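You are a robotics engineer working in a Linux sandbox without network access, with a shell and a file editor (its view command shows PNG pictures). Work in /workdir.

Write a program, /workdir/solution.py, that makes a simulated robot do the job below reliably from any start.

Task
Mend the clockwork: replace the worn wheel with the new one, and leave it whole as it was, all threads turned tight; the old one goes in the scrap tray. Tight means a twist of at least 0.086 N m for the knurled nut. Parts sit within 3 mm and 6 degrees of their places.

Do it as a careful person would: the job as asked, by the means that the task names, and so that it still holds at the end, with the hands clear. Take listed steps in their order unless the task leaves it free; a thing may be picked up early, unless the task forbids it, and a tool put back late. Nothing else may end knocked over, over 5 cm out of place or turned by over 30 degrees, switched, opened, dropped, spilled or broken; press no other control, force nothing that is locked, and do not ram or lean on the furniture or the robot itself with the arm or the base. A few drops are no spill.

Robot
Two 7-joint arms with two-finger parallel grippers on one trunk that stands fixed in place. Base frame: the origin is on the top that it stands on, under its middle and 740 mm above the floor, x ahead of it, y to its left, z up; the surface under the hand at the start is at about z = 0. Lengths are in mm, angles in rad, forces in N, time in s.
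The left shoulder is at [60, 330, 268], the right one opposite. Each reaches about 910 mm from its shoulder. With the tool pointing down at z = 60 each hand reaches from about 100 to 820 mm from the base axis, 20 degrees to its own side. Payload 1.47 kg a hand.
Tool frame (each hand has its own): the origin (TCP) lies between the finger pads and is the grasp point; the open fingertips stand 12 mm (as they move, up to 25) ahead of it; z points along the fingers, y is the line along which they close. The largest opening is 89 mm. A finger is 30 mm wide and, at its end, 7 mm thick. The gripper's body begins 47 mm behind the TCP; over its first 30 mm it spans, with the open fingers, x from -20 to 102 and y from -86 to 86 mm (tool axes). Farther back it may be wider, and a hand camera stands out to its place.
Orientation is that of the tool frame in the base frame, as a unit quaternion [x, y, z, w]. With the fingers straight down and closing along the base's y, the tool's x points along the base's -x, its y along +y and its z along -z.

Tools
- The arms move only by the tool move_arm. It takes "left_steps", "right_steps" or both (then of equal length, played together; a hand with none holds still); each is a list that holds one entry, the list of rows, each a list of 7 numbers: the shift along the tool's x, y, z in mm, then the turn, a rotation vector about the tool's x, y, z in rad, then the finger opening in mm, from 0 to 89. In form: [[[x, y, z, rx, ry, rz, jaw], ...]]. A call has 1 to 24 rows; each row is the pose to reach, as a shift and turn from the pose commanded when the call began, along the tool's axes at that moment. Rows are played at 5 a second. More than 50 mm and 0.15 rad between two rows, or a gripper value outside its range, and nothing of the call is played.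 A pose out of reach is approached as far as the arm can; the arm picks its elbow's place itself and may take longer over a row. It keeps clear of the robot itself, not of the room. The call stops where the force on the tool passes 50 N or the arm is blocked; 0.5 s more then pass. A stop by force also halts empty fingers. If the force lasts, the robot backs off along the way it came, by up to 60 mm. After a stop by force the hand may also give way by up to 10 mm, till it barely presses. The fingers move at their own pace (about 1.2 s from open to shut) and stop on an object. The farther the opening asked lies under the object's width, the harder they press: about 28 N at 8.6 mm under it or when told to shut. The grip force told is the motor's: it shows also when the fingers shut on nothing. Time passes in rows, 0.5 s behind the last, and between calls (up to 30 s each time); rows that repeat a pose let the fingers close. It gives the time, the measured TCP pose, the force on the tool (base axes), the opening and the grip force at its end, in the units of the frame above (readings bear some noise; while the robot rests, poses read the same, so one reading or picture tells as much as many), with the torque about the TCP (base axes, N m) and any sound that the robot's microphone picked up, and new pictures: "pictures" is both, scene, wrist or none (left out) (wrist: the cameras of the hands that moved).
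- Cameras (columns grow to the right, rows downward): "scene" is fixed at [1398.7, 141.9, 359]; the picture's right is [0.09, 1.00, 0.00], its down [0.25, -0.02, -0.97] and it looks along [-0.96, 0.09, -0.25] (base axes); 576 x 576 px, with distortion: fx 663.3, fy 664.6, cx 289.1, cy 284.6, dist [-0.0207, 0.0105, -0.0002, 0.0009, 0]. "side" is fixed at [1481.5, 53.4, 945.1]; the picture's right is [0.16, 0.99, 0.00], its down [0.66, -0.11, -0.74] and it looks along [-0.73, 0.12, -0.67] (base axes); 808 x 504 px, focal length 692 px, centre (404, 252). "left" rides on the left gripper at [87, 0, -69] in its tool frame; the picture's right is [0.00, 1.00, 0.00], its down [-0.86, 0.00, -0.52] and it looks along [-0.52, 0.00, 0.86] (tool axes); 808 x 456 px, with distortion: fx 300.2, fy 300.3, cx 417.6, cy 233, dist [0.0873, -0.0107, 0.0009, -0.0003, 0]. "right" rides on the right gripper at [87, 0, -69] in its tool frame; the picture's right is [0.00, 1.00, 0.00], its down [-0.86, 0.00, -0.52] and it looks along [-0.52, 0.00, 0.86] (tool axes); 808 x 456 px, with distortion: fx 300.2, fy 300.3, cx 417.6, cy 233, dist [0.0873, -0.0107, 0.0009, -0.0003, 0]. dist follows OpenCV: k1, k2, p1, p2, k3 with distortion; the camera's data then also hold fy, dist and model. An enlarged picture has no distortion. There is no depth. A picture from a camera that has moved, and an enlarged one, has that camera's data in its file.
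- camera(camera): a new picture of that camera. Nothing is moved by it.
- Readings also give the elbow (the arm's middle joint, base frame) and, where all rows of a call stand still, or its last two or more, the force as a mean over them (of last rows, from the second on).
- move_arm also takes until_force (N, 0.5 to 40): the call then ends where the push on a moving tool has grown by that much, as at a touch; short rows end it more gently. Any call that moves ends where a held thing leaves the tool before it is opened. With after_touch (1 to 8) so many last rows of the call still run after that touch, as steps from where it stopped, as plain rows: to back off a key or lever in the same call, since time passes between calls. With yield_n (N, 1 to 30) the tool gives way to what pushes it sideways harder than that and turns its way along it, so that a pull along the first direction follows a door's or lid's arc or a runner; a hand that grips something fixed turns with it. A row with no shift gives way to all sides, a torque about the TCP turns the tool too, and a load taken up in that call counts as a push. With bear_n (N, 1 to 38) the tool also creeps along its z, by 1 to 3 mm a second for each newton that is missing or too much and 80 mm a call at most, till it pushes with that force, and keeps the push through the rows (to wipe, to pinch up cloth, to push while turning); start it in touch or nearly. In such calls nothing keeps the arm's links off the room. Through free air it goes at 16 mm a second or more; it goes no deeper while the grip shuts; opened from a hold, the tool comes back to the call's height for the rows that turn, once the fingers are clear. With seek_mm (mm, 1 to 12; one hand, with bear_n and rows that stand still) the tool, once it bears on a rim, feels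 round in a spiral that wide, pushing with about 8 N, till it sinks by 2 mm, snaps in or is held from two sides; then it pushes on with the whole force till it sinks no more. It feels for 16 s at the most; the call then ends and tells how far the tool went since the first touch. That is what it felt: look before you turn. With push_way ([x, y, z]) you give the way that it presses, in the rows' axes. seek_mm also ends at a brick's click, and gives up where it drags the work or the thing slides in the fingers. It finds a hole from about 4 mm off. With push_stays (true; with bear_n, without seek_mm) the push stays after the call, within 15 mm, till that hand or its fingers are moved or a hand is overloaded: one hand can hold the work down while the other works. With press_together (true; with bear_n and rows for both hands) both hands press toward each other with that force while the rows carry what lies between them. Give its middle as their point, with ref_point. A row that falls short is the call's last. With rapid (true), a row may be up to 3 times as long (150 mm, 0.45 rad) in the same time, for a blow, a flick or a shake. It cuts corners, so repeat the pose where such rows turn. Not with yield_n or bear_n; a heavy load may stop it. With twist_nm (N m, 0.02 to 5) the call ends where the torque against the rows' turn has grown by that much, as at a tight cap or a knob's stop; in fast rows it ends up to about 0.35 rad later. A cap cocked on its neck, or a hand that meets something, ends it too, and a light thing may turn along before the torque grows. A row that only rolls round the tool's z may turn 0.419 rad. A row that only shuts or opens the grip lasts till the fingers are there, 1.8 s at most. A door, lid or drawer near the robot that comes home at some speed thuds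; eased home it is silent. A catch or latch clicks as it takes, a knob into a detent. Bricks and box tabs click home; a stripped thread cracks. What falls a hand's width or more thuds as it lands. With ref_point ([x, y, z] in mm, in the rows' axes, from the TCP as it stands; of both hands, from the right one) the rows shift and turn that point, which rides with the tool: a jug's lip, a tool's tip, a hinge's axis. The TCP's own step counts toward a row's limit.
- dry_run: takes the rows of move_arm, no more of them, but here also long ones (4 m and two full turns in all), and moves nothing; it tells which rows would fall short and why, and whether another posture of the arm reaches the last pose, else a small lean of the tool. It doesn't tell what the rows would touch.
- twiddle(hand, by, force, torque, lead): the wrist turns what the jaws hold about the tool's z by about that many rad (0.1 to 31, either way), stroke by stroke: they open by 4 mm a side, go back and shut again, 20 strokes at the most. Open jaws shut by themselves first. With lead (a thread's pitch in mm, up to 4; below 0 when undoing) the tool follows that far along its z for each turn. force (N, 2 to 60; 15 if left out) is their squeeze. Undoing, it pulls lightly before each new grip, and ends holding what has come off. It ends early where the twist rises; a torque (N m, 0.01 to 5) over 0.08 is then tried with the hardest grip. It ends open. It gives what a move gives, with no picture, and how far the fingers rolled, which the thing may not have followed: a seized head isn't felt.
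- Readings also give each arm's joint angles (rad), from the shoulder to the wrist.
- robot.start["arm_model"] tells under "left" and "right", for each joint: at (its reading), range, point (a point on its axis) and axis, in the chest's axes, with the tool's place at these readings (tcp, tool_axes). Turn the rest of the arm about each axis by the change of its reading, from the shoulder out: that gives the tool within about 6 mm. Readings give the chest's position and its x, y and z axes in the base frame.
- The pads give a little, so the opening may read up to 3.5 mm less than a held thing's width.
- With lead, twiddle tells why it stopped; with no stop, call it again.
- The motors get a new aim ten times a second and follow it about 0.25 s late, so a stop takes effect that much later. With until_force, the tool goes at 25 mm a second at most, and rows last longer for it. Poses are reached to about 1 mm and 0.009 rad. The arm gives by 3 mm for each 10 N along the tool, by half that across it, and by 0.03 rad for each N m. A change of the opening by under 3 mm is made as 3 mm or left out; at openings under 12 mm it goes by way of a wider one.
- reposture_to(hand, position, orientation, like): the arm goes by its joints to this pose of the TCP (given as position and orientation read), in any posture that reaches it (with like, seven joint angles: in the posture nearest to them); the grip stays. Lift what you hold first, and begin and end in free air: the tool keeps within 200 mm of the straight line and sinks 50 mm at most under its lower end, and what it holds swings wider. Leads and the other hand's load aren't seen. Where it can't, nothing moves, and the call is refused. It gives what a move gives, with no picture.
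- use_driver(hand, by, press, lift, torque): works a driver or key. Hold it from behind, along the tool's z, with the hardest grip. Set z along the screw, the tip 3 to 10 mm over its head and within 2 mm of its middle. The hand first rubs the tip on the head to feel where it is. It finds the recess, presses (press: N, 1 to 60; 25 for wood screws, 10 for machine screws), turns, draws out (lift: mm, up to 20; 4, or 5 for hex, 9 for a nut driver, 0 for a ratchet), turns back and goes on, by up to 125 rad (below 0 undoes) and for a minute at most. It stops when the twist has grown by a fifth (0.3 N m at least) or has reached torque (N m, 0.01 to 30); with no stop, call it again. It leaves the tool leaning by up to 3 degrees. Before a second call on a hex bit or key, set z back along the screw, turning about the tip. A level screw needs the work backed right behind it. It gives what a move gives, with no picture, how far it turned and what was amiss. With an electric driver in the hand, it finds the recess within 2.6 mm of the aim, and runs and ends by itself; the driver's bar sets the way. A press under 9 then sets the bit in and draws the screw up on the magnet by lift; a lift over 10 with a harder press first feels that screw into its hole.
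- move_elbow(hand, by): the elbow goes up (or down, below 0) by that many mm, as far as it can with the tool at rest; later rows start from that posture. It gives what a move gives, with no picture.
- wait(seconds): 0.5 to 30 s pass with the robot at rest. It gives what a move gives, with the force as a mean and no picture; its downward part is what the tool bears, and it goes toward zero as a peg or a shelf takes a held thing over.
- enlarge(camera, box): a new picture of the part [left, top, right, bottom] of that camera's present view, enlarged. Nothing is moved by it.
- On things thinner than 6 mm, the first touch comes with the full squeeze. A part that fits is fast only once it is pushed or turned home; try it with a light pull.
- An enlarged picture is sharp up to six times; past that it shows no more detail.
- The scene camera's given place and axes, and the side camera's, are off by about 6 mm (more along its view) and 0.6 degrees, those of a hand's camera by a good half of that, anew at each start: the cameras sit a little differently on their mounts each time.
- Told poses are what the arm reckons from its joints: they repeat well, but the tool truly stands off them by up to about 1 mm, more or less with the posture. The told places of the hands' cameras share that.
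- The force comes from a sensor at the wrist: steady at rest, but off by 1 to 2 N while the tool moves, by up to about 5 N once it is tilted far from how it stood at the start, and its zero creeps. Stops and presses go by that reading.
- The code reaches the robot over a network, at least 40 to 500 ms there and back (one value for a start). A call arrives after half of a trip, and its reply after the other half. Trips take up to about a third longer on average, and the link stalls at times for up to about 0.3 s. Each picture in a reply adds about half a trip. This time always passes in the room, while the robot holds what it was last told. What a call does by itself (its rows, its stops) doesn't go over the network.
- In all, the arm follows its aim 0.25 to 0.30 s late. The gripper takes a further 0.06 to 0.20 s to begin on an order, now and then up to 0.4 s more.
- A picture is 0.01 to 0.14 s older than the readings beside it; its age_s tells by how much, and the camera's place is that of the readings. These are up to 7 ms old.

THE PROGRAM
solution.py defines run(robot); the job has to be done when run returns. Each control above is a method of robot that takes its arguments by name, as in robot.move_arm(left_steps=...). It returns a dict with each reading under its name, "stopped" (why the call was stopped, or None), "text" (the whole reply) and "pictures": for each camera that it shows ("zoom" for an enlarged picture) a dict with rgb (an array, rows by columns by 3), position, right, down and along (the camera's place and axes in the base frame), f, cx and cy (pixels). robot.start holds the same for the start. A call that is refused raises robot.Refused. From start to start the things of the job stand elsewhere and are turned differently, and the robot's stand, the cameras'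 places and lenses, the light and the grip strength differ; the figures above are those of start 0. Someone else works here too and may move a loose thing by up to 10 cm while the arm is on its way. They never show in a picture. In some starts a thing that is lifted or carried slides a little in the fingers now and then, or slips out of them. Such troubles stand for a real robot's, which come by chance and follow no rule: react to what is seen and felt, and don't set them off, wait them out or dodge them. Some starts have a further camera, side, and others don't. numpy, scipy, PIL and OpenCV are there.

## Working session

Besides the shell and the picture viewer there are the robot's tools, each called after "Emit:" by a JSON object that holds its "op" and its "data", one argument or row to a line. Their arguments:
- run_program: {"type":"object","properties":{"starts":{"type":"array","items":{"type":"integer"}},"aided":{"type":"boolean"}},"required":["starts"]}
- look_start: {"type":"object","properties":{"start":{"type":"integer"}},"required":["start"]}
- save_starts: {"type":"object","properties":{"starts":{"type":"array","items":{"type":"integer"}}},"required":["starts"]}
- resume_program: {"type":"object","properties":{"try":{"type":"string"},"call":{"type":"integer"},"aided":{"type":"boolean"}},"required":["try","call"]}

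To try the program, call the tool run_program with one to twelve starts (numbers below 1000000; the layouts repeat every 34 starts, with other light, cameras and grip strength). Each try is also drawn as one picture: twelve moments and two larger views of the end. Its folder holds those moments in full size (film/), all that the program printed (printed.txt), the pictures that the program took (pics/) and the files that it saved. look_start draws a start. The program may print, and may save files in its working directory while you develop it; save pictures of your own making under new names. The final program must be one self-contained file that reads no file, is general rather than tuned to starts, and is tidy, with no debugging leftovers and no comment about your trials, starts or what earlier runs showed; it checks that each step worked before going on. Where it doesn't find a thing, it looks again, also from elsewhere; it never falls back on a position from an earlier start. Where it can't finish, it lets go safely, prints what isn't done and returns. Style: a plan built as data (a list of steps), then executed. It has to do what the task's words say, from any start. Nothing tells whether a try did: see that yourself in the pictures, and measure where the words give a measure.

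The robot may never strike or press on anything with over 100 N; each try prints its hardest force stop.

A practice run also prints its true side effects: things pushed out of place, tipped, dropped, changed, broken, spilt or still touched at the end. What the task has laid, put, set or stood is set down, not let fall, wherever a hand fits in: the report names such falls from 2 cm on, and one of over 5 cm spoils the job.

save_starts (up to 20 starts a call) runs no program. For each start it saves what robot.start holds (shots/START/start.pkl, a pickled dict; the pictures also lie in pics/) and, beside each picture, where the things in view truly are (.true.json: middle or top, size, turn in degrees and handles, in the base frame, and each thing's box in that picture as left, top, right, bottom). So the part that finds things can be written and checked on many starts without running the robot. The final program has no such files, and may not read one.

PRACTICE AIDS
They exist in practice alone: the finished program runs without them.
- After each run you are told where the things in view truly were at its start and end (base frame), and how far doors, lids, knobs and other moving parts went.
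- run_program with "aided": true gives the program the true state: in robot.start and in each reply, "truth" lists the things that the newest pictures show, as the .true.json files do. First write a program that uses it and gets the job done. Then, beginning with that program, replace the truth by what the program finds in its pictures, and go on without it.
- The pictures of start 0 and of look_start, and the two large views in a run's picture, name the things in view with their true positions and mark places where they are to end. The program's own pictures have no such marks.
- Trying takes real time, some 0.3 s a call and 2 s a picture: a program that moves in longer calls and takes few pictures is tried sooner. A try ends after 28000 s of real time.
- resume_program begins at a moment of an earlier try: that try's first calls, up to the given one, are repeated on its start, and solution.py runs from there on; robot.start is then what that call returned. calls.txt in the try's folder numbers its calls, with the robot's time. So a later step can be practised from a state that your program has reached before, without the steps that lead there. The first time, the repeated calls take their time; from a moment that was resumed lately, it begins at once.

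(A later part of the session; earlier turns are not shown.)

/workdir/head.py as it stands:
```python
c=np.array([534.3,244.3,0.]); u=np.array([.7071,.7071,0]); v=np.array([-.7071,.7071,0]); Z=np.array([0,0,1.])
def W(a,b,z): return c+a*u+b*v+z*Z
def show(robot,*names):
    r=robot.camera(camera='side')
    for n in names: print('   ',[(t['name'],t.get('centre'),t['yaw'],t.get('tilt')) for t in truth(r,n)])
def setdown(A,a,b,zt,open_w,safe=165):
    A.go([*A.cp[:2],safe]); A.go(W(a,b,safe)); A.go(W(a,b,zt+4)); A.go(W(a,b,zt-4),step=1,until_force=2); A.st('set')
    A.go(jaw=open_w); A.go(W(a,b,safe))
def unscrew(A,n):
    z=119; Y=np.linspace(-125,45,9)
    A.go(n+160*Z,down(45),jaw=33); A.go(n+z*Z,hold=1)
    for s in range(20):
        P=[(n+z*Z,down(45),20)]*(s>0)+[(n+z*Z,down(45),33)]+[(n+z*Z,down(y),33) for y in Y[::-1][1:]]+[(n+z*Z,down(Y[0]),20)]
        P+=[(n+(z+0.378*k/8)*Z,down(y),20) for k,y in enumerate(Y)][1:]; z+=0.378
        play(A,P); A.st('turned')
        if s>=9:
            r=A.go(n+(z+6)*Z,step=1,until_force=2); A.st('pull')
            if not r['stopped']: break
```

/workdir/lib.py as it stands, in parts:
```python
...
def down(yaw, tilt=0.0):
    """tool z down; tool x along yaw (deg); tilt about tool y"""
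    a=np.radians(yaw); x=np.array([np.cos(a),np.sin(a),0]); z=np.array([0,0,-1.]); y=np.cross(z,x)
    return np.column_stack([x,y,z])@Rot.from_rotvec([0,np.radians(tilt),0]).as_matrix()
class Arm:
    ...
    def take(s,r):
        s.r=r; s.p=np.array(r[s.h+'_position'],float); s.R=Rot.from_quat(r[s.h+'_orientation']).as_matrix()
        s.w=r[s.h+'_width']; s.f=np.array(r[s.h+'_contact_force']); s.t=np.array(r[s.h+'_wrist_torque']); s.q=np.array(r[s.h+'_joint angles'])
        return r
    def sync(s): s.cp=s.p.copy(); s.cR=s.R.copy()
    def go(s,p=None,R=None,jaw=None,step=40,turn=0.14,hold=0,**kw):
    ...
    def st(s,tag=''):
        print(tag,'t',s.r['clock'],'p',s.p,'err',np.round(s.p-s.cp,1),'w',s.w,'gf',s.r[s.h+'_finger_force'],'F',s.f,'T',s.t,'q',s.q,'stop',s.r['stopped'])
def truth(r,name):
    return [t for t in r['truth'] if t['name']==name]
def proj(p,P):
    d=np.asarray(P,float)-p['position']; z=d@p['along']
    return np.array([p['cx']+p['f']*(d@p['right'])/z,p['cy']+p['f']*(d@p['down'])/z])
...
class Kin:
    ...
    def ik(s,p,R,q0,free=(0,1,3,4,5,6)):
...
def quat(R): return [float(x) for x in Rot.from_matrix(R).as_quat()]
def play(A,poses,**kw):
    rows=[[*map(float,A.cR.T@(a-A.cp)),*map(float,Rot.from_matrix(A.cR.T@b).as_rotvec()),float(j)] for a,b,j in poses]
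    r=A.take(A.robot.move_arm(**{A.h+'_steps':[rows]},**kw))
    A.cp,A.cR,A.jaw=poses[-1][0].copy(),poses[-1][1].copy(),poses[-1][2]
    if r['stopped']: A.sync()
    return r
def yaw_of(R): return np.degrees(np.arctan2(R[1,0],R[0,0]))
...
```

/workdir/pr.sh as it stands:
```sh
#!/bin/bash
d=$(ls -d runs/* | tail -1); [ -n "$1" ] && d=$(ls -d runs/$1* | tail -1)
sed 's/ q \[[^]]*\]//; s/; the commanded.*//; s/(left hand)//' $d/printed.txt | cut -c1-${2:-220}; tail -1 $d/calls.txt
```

Emit:
{"op": "resume_program", "data": {
  "try": "011_start4",
  "call": 347,
  "aided": true
}}

```text
start 4: the program ran to its end; ended at 696 s after 70 calls; force stops 0; side effects: none; picture: runs/012_start4/film.png
truly, at the start (base frame, mm): barrel wheel middle [502.0, 212.0, 50.0], turned 45.0 degrees; six spoke wheel middle [527.0, 238.0, 53.0], turned 45.0 degrees; escape wheel middle [572.0, 282.0, 60.0], turned 45.0 degrees; new wheel middle [489.0, 24.0, 33.0], turned -156.0 degrees; movement bridge middle [534.0, 244.0, 85.0], turned 45.0 degrees; knurled nut middle [469.0, 179.0, 98.0], turned 45.0 degrees; knurled nut middle [599.0, 309.0, 98.0], turned 45.0 degrees; worn wheel middle [551.0, 261.0, 57.0], turned 45.0 degrees; scrap tray top [732.0, 258.0, 16.0], turned 45.0 degrees; clock leaflet middle [393.0, 441.0, 133.0], turned 38.0 degrees; clockwork middle [534.0, 244.0, 55.0], turned 45.0 degrees; green project board middle [576.0, 202.0, 16.0], turned 45.0 degrees
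truly, at the end (base frame, mm): barrel wheel middle [503.0, 213.0, 50.0], turned 45.0 degrees; six spoke wheel middle [528.0, 238.0, 53.0], turned 45.0 degrees; escape wheel middle [572.0, 282.0, 60.0], turned 44.0 degrees; new wheel middle [552.0, 262.0, 57.0], turned -157.0 degrees; movement bridge middle [534.0, 244.0, 85.0], turned 45.0 degrees; knurled nut middle [469.0, 180.0, 98.0], turned 96.0 degrees; knurled nut middle [592.0, 89.0, 20.0], turned -97.0 degrees; worn wheel middle [712.0, 253.0, 37.0], turned 45.0 degrees; scrap tray top [732.0, 258.0, 16.0], turned 45.0 degrees; clockwork middle [535.0, 244.0, 55.0], turned 45.0 degrees; green project board middle [577.0, 202.0, 16.0], turned 45.0 degrees; clock leaflet middle [393.0, 441.0, 133.0], turned 38.0 degrees; scrap tray middle [732.0, 258.0, 23.0], turned 45.0 degrees
[]
18 18.3 [-0.02  0.07  0.06] 17.2 102.0 [469.0, 180.0, 98.0] []
13 13.3 [0.01 0.04 0.09] 16.5 101.0 [469.0, 180.0, 98.0] []
8 8.3 [ 0.03  0.03 -0.02] 16.3 101.0 [469.0, 180.0, 98.0] []
3 3.4 [-0.04  0.    0.07] 16.3 101.0 [469.0, 180.0, 98.0] []
-2 -1.7 [-0.04  0.08 -0.02] 15.2 101.0 [469.0, 180.0, 98.0] []
-7 -6.7 [0.06 0.02 0.03] 16.3 101.0 [469.0, 180.0, 98.0] []
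-15 -14.6 [-0.07  0.1   0.02] 26.1 100.0 [469.0, 180.0, 98.0] []
-23 -22.8 [-0.09  0.06  0.09] 26.3 97.0 [469.0, 180.0, 98.0] []
-31 -30.7 [-0.05  0.09  0.08] 26.9 97.0 [469.0, 180.0, 98.0] []
-39 -38.6 [0.07 0.02 0.04] 27.5 97.0 [469.0, 180.0, 98.0] []
-47 -46.7 [ 0.03  0.05 -0.02] 26.8 97.0 [469.0, 179.0, 98.0] []
-55 -54.8 [ 0.06 -0.01  0.06] 26.0 97.0 [469.0, 179.0, 98.0] []
-63 -62.9 [-0.01  0.09  0.12] 26.5 97.0 [469.0, 179.0, 98.0] []
-71 -70.8 [0.   0.06 0.12] 26.5 97.0 [469.0, 179.0, 98.0] []
-79 -78.6 [-0.03 -0.01  0.17] 27.2 96.0 [469.0, 180.0, 98.0] []
-87 -86.8 [ 0.05 -0.04  0.05] 26.7 96.0 [469.0, 180.0, 98.0] []
-95 -94.8 [ 0.07 -0.07  0.06] 26.4 96.0 [469.0, 180.0, 98.0] []
-103 -102.8 [-0.03 -0.02  0.05] 26.7 96.0 [469.0, 180.0, 98.0] []
clock: 693.3
left_position: [468.7, 179.3, 118.1]
left_orientation: [-0.624, 0.782, -0.001, -0.001]
left_contact_force: [-0.3, -0.3, -0.1]
left_mean force: [0.14, -0.22, -0.29]
left_wrist_torque: [-0.03, -0.02, 0.05]
left_width: 23.5
left_finger_force: 26.7
left_joint angles: [0.141, 0.049, 0.213, 2.328, -0.014, 0.766, -1.431]
left_elbow: [123.0, 309.9, 558.0]
right_position: [399.7, -330.1, 360.2]
right_orientation: [0.0, 1.0, -0.001, 0.001]
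right_contact_force: [0.1, 0.2, 0.3]
right_mean force: [-0.04, 0.17, 0.3]
right_wrist_torque: [-0.02, 0.02, 0.01]
right_width: 88.9
right_finger_force: 0.0
right_joint angles: [0.284, -0.476, -0.211, 2.103, -0.098, 1.504, -3.04]
right_elbow: [-21.9, -364.8, 552.0]
left joints allow a turn about the tool's z of: [1.571, -4.363]
chest position: [0.1, 0.1, 268.0]
chest axes: [[1.0, 0.0, 0.0], [0.0, 1.0, 0.0], [0.0, 0.0, 1.0]] dict_keys(['stopped', 'text', 'clock', 'left_position', 'left_orientation', 'left_contact_force', 'left_mean force', 'left_wrist_torque', 'left_width', 'left_finger_force', 'left_joint angles', 'left_elbow', 'right_position', 'right_orientation', 'right_contact_force', 'right_mean force', 'right_wrist_torque', 'right_width', 'right_finger_force', 'right_joint angles', 'right_elbow', "left joints allow a turn about the tool's z of", 'chest position', 'chest axes', 'truth', 'pictures'])
```

```bash
cd /workdir; ./pr.sh | head -38
```

```text
[np.float64(-0.05), np.float64(-0.04), np.float64(-0.01), np.float64(-0.01), np.float64(-0.01), np.float64(0.01)] clock: 638.6
left_position: [468.6, 179.0, 117.6]
left_orientation: [0.754, -0.657, -0.001, -0.001]
left_contact_force: [0.5, 0.1, -0.4]
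left_mean force: [0.59, 0.06, -0.24]
left_wrist_torque: [-0.01, 0.08, 0.01]
left_width: 23.5
left_finger_force: 15.3
left_joint angles: [0.15, 0.051, 0.206, 2.327,
[0.0, 0.0, 0.0, 0.0, 0.0, 0.0]
43 43.2 [-0.03  0.01  0.04] 16.5 108.0 [469.0, 179.0, 98.0] []
41 41.3 [0.03 0.07 0.05] 15.9 107.0 [469.0, 179.0, 98.0] []
39 39.3 [0.   0.05 0.09] 16.0 106.0 [469.0, 179.0, 98.0] []
37 37.2 [0.02 0.05 0.04] 15.9 106.0 [469.0, 180.0, 98.0] []
35 35.3 [-0.01  0.05  0.11] 16.3 105.0 [469.0, 180.0, 98.0] []
33 33.2 [-0.01  0.07  0.06] 15.9 104.0 [469.0, 180.0, 98.0] []
28 28.4 [-0.04  0.01  0.07] 15.9 102.0 [469.0, 180.0, 98.0] []
23 23.3 [0.02 0.04 0.06] 16.4 102.0 [469.0, 180.0, 98.0] []
18 18.3 [-0.02  0.07  0.06] 17.2 102.0 [469.0, 180.0, 98.0] []
13 13.3 [0.01 0.04 0.09] 16.5 101.0 [469.0, 180.0, 98.0] []
8 8.3 [ 0.03  0.03 -0.02] 16.3 101.0 [469.0, 180.0, 98.0] []
3 3.4 [-0.04  0.    0.07] 16.3 101.0 [469.0, 180.0, 98.0] []
-2 -1.7 [-0.04  0.08 -0.02] 15.2 101.0 [469.0, 180.0, 98.0] []
-7 -6.7 [0.06 0.02 0.03] 16.3 101.0 [469.0, 180.0, 98.0] []
-15 -14.6 [-0.07  0.1   0.02] 26.1 100.0 [469.0, 180.0, 98.0] []
-23 -22.8 [-0.09  0.06  0.09] 26.3 97.0 [469.0, 180.0, 98.0] []
-31 -30.7 [-0.05  0.09  0.08] 26.9 97.0 [469.0, 180.0, 98.0] []
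-39 -38.6 [0.07 0.02 0.04] 27.5 97.0 [469.0, 180.0, 98.0] []
-47 -46.7 [ 0.03  0.05 -0.02] 26.8 97.0 [469.0, 179.0, 98.0] []
-55 -54.8 [ 0.06 -0.01  0.06] 26.0 97.0 [469.0, 179.0, 98.0] []
-63 -62.9 [-0.01  0.09  0.12] 26.5 97.0 [469.0, 179.0, 98.0] []
-71 -70.8 [0.   0.06 0.12] 26.5 97.0 [469.0, 179.0, 98.0] []
-79 -78.6 [-0.03 -0.01  0.17] 27.2 96.0 [469.0, 180.0, 98.0] []
-87 -86.8 [ 0.05 -0.04  0.05] 26.7 96.0 [469.0, 180.0, 98.0] []
-95 -94.8 [ 0.07 -0.07  0.06] 26.4 96.0 [469.0, 180.0, 98.0] []
-103 -102.8 [-0.03 -0.02  0.05] 26.7 96.0 [469.0, 180.0, 98.0] []
clock: 693.3
left_position: [468.7, 179.3, 118.1]
```

```bash
cd /workdir; tail -1 runs/012_start4/calls.txt; cat > ex2.py <<'E'
def run(robot):
    np.set_printoptions(precision=3,suppress=True,linewidth=200)
    A=Arm(robot); A.jaw=40
    n=np.array([468.7,179.2,118.0])
    def nut(): 
        t=truth(robot.camera(camera='side'),'knurled nut')[0]; return t['yaw'],t['centre']
    A.go(n+40*Z,down(45),turn=.4); A.go(n,hold=1)
    for jaw in (20,0):
      for th in (0.1,0.15,0.2,0.3,0.45):
        A.go(n,down(45),jaw=33,turn=.4); A.go(jaw=jaw)
        r=A.go(n,down(15),turn=0.03,twist_nm=th); print(jaw,th,round(yaw_of(A.R),1),A.t,nut(),r['stopped'])
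        A.go(jaw=33)
    A.go(n,down(45),jaw=33,turn=.4)
    for tq in (0.1,0.2,0.4):
        r=A.take(robot.twiddle(hand='left',by=1.0,force=15,torque=tq,lead=0.8)); A.sync(); A.jaw=A.w
        print(tq,r['text'].split('chest axes')[1][50:],r['stopped'],nut(),round(yaw_of(A.R),1))
        A.go(n,down(45),jaw=33,turn=.4)
    A.go(n,down(-45),jaw=33,turn=.4); A.go(jaw=0)
    y=-45
    for k in range(20):
        y+=2
        r=A.go(n,down(y),hold=1); print(y,round(yaw_of(A.R),1),A.t,nut())
    A.go(jaw=40); A.go(A.cp+60*Z)
E
cat lib.py head.py ex2.py > solution.py
```

```text
417 695.9 s move_arm
```

Emit:
{"op": "resume_program", "data": {
  "try": "012_start4",
  "call": 417,
  "aided": true
}}

```text
start 4: the program crashed; ended at 696 s after 1 calls; force stops 0; side effects: none; picture: runs/013_start4/film.png
truly, at the start (base frame, mm): barrel wheel middle [502.0, 212.0, 50.0], turned 45.0 degrees; six spoke wheel middle [527.0, 238.0, 53.0], turned 45.0 degrees; escape wheel middle [572.0, 282.0, 60.0], turned 45.0 degrees; new wheel middle [489.0, 24.0, 33.0], turned -156.0 degrees; movement bridge middle [534.0, 244.0, 85.0], turned 45.0 degrees; knurled nut middle [469.0, 179.0, 98.0], turned 45.0 degrees; knurled nut middle [599.0, 309.0, 98.0], turned 45.0 degrees; worn wheel middle [551.0, 261.0, 57.0], turned 45.0 degrees; scrap tray top [732.0, 258.0, 16.0], turned 45.0 degrees; clock leaflet middle [393.0, 441.0, 133.0], turned 38.0 degrees; clockwork middle [534.0, 244.0, 55.0], turned 45.0 degrees; green project board middle [576.0, 202.0, 16.0], turned 45.0 degrees
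truly, at the end (base frame, mm): barrel wheel middle [503.0, 213.0, 50.0], turned 45.0 degrees; six spoke wheel middle [528.0, 238.0, 53.0], turned 45.0 degrees; escape wheel middle [572.0, 282.0, 60.0], turned 44.0 degrees; new wheel middle [552.0, 262.0, 57.0], turned -157.0 degrees; movement bridge middle [534.0, 244.0, 85.0], turned 45.0 degrees; knurled nut middle [469.0, 180.0, 98.0], turned 96.0 degrees; knurled nut middle [592.0, 89.0, 20.0], turned -97.0 degrees; worn wheel middle [712.0, 253.0, 37.0], turned 45.0 degrees; scrap tray top [732.0, 258.0, 16.0], turned 45.0 degrees; clockwork middle [535.0, 244.0, 55.0], turned 45.0 degrees; green project board middle [577.0, 202.0, 16.0], turned 45.0 degrees; clock leaflet middle [393.0, 441.0, 133.0], turned 38.0 degrees; scrap tray middle [732.0, 258.0, 23.0], turned 45.0 degrees
Traceback (most recent call last):
  File "solution.py", line 99, in run
    A.go(n+40*Z,down(45),turn=.4); A.go(n,hold=1)
    ~~~~^^^^^^^^^^^^^^^^^^^^^^^^^
  File "solution.py", line 24, in go
    r=s.take(s.robot.move_arm(**{s.h+'_steps':[rows]},**kw))
             ~~~~~~~~~~~~~~~~^^^^^^^^^^^^^^^^^^^^^^^^^^^^^^
Refused: row 1 steps farther than a row can; nothing moved
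```

```bash
cd /workdir; ./pr.sh | head -60
```

```text
Traceback (most recent call last):
  File "solution.py", line 99, in run
    A.go(n+40*Z,down(45),turn=.4); A.go(n,hold=1)
    ~~~~^^^^^^^^^^^^^^^^^^^^^^^^^
  File "solution.py", line 24, in go
    r=s.take(s.robot.move_arm(**{s.h+'_steps':[rows]},**kw))
             ~~~~~~~~~~~~~~~~^^^^^^^^^^^^^^^^^^^^^^^^^^^^^^
Refused: row 1 steps farther than a row can; nothing moved
417 695.9 s move_arm
```

```bash
cd /workdir; sed -i 's/A.go(n+40\*Z,down(45),turn=.4); A.go(n,hold=1)/A.go(n+40*Z,down(45)); A.go(n,hold=1)/; s/A.go(n,down(45),jaw=33,turn=.4)/A.go(n,down(45),jaw=33)/; s/A.go(n,down(-45),jaw=33,turn=.4)/A.go(n,down(-45),jaw=33)/' ex2.py; cat lib.py head.py ex2.py > solution.py
```

```text
(no output)
```

Emit:
{"op": "resume_program", "data": {
  "try": "012_start4",
  "call": 417,
  "aided": true
}}

```text
start 4: the program ran to its end; ended at 872 s after 106 calls; force stops 0; side effects: none; picture: runs/014_start4/film.png
truly, at the start (base frame, mm): barrel wheel middle [502.0, 212.0, 50.0], turned 45.0 degrees; six spoke wheel middle [527.0, 238.0, 53.0], turned 45.0 degrees; escape wheel middle [572.0, 282.0, 60.0], turned 45.0 degrees; new wheel middle [489.0, 24.0, 33.0], turned -156.0 degrees; movement bridge middle [534.0, 244.0, 85.0], turned 45.0 degrees; knurled nut middle [469.0, 179.0, 98.0], turned 45.0 degrees; knurled nut middle [599.0, 309.0, 98.0], turned 45.0 degrees; worn wheel middle [551.0, 261.0, 57.0], turned 45.0 degrees; scrap tray top [732.0, 258.0, 16.0], turned 45.0 degrees; clock leaflet middle [393.0, 441.0, 133.0], turned 38.0 degrees; clockwork middle [534.0, 244.0, 55.0], turned 45.0 degrees; green project board middle [576.0, 202.0, 16.0], turned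 45.0 degrees
truly, at the end (base frame, mm): barrel wheel middle [503.0, 213.0, 50.0], turned 45.0 degrees; six spoke wheel middle [528.0, 238.0, 53.0], turned 45.0 degrees; escape wheel middle [573.0, 282.0, 60.0], turned 44.0 degrees; new wheel middle [552.0, 262.0, 57.0], turned -157.0 degrees; movement bridge middle [534.0, 244.0, 85.0], turned 45.0 degrees; knurled nut middle [469.0, 180.0, 98.0], turned 94.0 degrees; knurled nut middle [592.0, 89.0, 20.0], turned -97.0 degrees; worn wheel middle [712.0, 253.0, 37.0], turned 45.0 degrees; scrap tray top [732.0, 258.0, 16.0], turned 45.0 degrees; clockwork middle [534.0, 244.0, 55.0], turned 45.0 degrees; green project board middle [577.0, 202.0, 16.0], turned 45.0 degrees; clock leaflet middle [393.0, 441.0, 133.0], turned 38.0 degrees; scrap tray middle [732.0, 258.0, 23.0], turned 45.0 degrees
, [469.0, 180.0, 98.0]) None
20 0.2 15.3 [-0.07 -0.02  0.05] (95.0, [469.0, 180.0, 98.0]) None
20 0.3 15.4 [0.01 0.   0.08] (95.0, [469.0, 180.0, 98.0]) None
20 0.45 15.5 [-0.03  0.01  0.11] (94.0, [469.0, 180.0, 98.0]) None
0 0.1 44.6 [-0.01 -0.01 -0.17] (94.0, [469.0, 180.0, 98.0]) stopped in row 2 (left hand): the torque grew by the amount asked; the commanded pose is now the measured one
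0 0.15 23.3 [ 0.   -0.01 -0.13] (94.0, [469.0, 180.0, 98.0]) stopped in row 14 (left hand): the torque grew by the amount asked; the commanded pose is now the measured one
0 0.2 21.0 [-0.08  0.04 -0.04] (93.0, [469.0, 180.0, 98.0]) stopped in row 16 (left hand): the torque grew by the amount asked; the commanded pose is now the measured one
0 0.3 15.7 [-0.02  0.05  0.12] (92.0, [469.0, 180.0, 98.0]) None
0 0.45 15.7 [-0.02 -0.03  0.15] (92.0, [469.0, 180.0, 98.0]) None
0.1 0]]
fingers rolled: 0.017
strokes: 2
stopped: the twist at the wrist rose to the torque asked for the twist at the wrist rose to the torque asked for (92.0, [469.0, 180.0, 98.0]) 42.9
0.2 0]]
fingers rolled: 0.768
strokes: 2
stopped: the twist at the wrist rose to the torque asked for the twist at the wrist rose to the torque asked for (91.0, [469.0, 180.0, 98.0]) 18.3
0.4 0]]
fingers rolled: 0.995
strokes: 1 None (91.0, [469.0, 180.0, 98.0]) -12.1
-43 -43.1 [ 0.07 -0.08 -0.04] (91.0, [469.0, 180.0, 98.0])
-41 -41.0 [-0.06 -0.02 -0.13] (91.0, [469.0, 180.0, 98.0])
-39 -39.2 [-0.13  0.   -0.08] (91.0, [469.0, 180.0, 98.0])
-37 -37.2 [ 0.01 -0.08 -0.1 ] (91.0, [469.0, 180.0, 98.0])
-35 -35.1 [-0.11 -0.04 -0.03] (91.0, [469.0, 180.0, 98.0])
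-33 -33.1 [-0.08  0.02 -0.05] (92.0, [469.0, 180.0, 98.0])
-31 -31.3 [-0.03 -0.01 -0.04] (92.0, [469.0, 180.0, 98.0])
-29 -29.2 [-0.1   0.04 -0.12] (92.0, [469.0, 180.0, 98.0])
-27 -27.1 [-0.11  0.03 -0.1 ] (92.0, [469.0, 180.0, 98.0])
-25 -25.2 [-0.09  0.03 -0.05] (92.0, [469.0, 180.0, 98.0])
-23 -23.1 [ 0.06 -0.1  -0.08] (92.0, [469.0, 180.0, 98.0])
-21 -21.1 [-0.06 -0.01 -0.16] (92.0, [469.0, 180.0, 98.0])
-19 -19.1 [-0.06 -0.05 -0.18] (92.0, [469.0, 180.0, 98.0])
-17 -17.2 [ 0.03 -0.02 -0.05] (92.0, [469.0, 180.0, 98.0])
-15 -15.2 [ 0.1  -0.08 -0.08] (93.0, [469.0, 180.0, 98.0])
-13 -13.2 [-0.15  0.01 -0.13] (93.0, [469.0, 180.0, 98.0])
-11 -11.3 [-0.02  0.   -0.05] (93.0, [469.0, 180.0, 98.0])
-9 -9.3 [-0.04 -0.04 -0.17] (93.0, [469.0, 180.0, 98.0])
-7 -7.3 [ 0.   -0.05 -0.05] (94.0, [469.0, 180.0, 98.0])
-5 -5.4 [-0.11  0.03 -0.06] (94.0, [469.0, 180.0, 98.0])
```

```bash
cd /workdir; ./pr.sh | head -60
```

```text
20 0.1 42.5 [-0.01  0.   -0.11] (96.0, [469.0, 180.0, 98.0]) stopped in row 3 : the torque grew by the amount asked
20 0.15 15.5 [-0.03  0.01  0.11] (95.0, [469.0, 180.0, 98.0]) None
20 0.2 15.3 [-0.07 -0.02  0.05] (95.0, [469.0, 180.0, 98.0]) None
20 0.3 15.4 [0.01 0.   0.08] (95.0, [469.0, 180.0, 98.0]) None
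20 0.45 15.5 [-0.03  0.01  0.11] (94.0, [469.0, 180.0, 98.0]) None
0 0.1 44.6 [-0.01 -0.01 -0.17] (94.0, [469.0, 180.0, 98.0]) stopped in row 2 : the torque grew by the amount asked
0 0.15 23.3 [ 0.   -0.01 -0.13] (94.0, [469.0, 180.0, 98.0]) stopped in row 14 : the torque grew by the amount asked
0 0.2 21.0 [-0.08  0.04 -0.04] (93.0, [469.0, 180.0, 98.0]) stopped in row 16 : the torque grew by the amount asked
0 0.3 15.7 [-0.02  0.05  0.12] (92.0, [469.0, 180.0, 98.0]) None
0 0.45 15.7 [-0.02 -0.03  0.15] (92.0, [469.0, 180.0, 98.0]) None
0.1 0]]
fingers rolled: 0.017
strokes: 2
stopped: the twist at the wrist rose to the torque asked for the twist at the wrist rose to the torque asked for (92.0, [469.0, 180.0, 98.0]) 42.9
0.2 0]]
fingers rolled: 0.768
strokes: 2
stopped: the twist at the wrist rose to the torque asked for the twist at the wrist rose to the torque asked for (91.0, [469.0, 180.0, 98.0]) 18.3
0.4 0]]
fingers rolled: 0.995
strokes: 1 None (91.0, [469.0, 180.0, 98.0]) -12.1
-43 -43.1 [ 0.07 -0.08 -0.04] (91.0, [469.0, 180.0, 98.0])
-41 -41.0 [-0.06 -0.02 -0.13] (91.0, [469.0, 180.0, 98.0])
-39 -39.2 [-0.13  0.   -0.08] (91.0, [469.0, 180.0, 98.0])
-37 -37.2 [ 0.01 -0.08 -0.1 ] (91.0, [469.0, 180.0, 98.0])
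-35 -35.1 [-0.11 -0.04 -0.03] (91.0, [469.0, 180.0, 98.0])
-33 -33.1 [-0.08  0.02 -0.05] (92.0, [469.0, 180.0, 98.0])
-31 -31.3 [-0.03 -0.01 -0.04] (92.0, [469.0, 180.0, 98.0])
-29 -29.2 [-0.1   0.04 -0.12] (92.0, [469.0, 180.0, 98.0])
-27 -27.1 [-0.11  0.03 -0.1 ] (92.0, [469.0, 180.0, 98.0])
-25 -25.2 [-0.09  0.03 -0.05] (92.0, [469.0, 180.0, 98.0])
-23 -23.1 [ 0.06 -0.1  -0.08] (92.0, [469.0, 180.0, 98.0])
-21 -21.1 [-0.06 -0.01 -0.16] (92.0, [469.0, 180.0, 98.0])
-19 -19.1 [-0.06 -0.05 -0.18] (92.0, [469.0, 180.0, 98.0])
-17 -17.2 [ 0.03 -0.02 -0.05] (92.0, [469.0, 180.0, 98.0])
-15 -15.2 [ 0.1  -0.08 -0.08] (93.0, [469.0, 180.0, 98.0])
-13 -13.2 [-0.15  0.01 -0.13] (93.0, [469.0, 180.0, 98.0])
-11 -11.3 [-0.02  0.   -0.05] (93.0, [469.0, 180.0, 98.0])
-9 -9.3 [-0.04 -0.04 -0.17] (93.0, [469.0, 180.0, 98.0])
-7 -7.3 [ 0.   -0.05 -0.05] (94.0, [469.0, 180.0, 98.0])
-5 -5.4 [-0.11  0.03 -0.06] (94.0, [469.0, 180.0, 98.0])
523 871.8 s move_arm
```

```bash
cd /workdir; cat > ex3.py <<'E'
Z=np.array([0,0,1.])
def run(robot):
    np.set_printoptions(precision=2,suppress=True,linewidth=200)
    A=Arm(robot); B=Arm(robot,'right'); K=Kin(robot.start,'left')
    T=robot.start['truth']; ck=[t for t in T if t['name']=='clockwork'][0]
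    c=np.array([*ck['centre'][:2],0.]); u=np.array([.7071,.7071,0]); v=np.array([-.7071,.7071,0])
    def W(a,b,z): return c+a*u+b*v+z*Z
    sh=np.array([60,-330,0.]); d=B.p-sh; az=np.arctan2(d[1],d[0]); turn=min(0,np.radians(-15)-az)
    n=int(abs(turn)/0.06)+1; P=[]
    for k in range(1,n+1):
        Q=Rot.from_rotvec([0,0,turn*k/n]).as_matrix(); P.append((sh+Q@d,Q@B.R,88))
    play(B,P); B.st('right')
    A.go([*A.p[:2],max(A.p[2],350)])
    p=W(-30,-110,340); R=down(-45)
    q,e=K.ik(p,R,[0,0.2,0,1.4,0,1.2,-0.5])
    A.take(robot.reposture_to(hand='left',position=p.tolist(),orientation=quat(R),like=q.tolist())); A.sync(); A.st()
    D={}
    l=robot.start['pictures']['left']; R0=Rot.from_quat(robot.start['left_orientation']).as_matrix()
    mp=R0.T@(l['position']-robot.start['left_position']); mR=R0.T@np.column_stack([l['right'],l['down'],l['along']])
    def keep(n,r,k):
        p=dict(r['pictures'][k]); p['tcp']=A.p.copy(); p['toolR']=A.R.copy(); p['truth']=r.get('truth'); D[n]=p
    def full(n): keep(n,robot.camera(camera='left'),'left')
    def zoom(n,pts,pad):
        M=A.R@mR; p=dict(l,position=A.p+A.R@mp,right=M[:,0],down=M[:,1],along=M[:,2])
        xy=np.array([proj(p,P) for P in pts]); lo=np.maximum(xy.min(0)-pad,0); hi=np.minimum(xy.max(0)+pad,[808,456])
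        keep(n,robot.enlarge(camera='left',box=[*map(float,lo),*map(float,hi)]),'zoom')
    full('survey')
    J=[W(a,0,90) for a in (-45,54)]
    for k,(a,b,z,y) in enumerate([(-40,-20,250,-45),(40,-20,250,45),(4,0,160,45),(4,0,160,-45),(4,0,160,-135),(4,0,250,-135)]):
        A.go(W(a,b,z),down(y),hold=1); A.st('cal'); zoom('cal%d'%k,J,22)
        if k in (2,3): full('calfull%d'%k)
    A.go(W(-92,0,200),down(-45)); A.go(W(-92,0,160),down(45),jaw=36,hold=1); zoom('nut',[W(-92,0,106)],38)
    w=[t for t in T if t['name']=='new wheel']
    if w:
        w=np.array(w[0]['centre']); A.go([*w[:2],160],hold=1); full('wheelfull'); zoom('wheel',[w+20*Z],50)
        A.go([*w[:2],w[2]+80],hold=1); zoom('wheel2',[w+20*Z],60)
        A.go([*w[:2],160])
    A.go(p,down(-45)); full('survey2')
    A.go(jaw=0,hold=3); A.st('shut')
    pickle.dump(D,open('data.pkl','wb'))
E
cat lib.py ex3.py > solution.py
```

```text
(no output)
```

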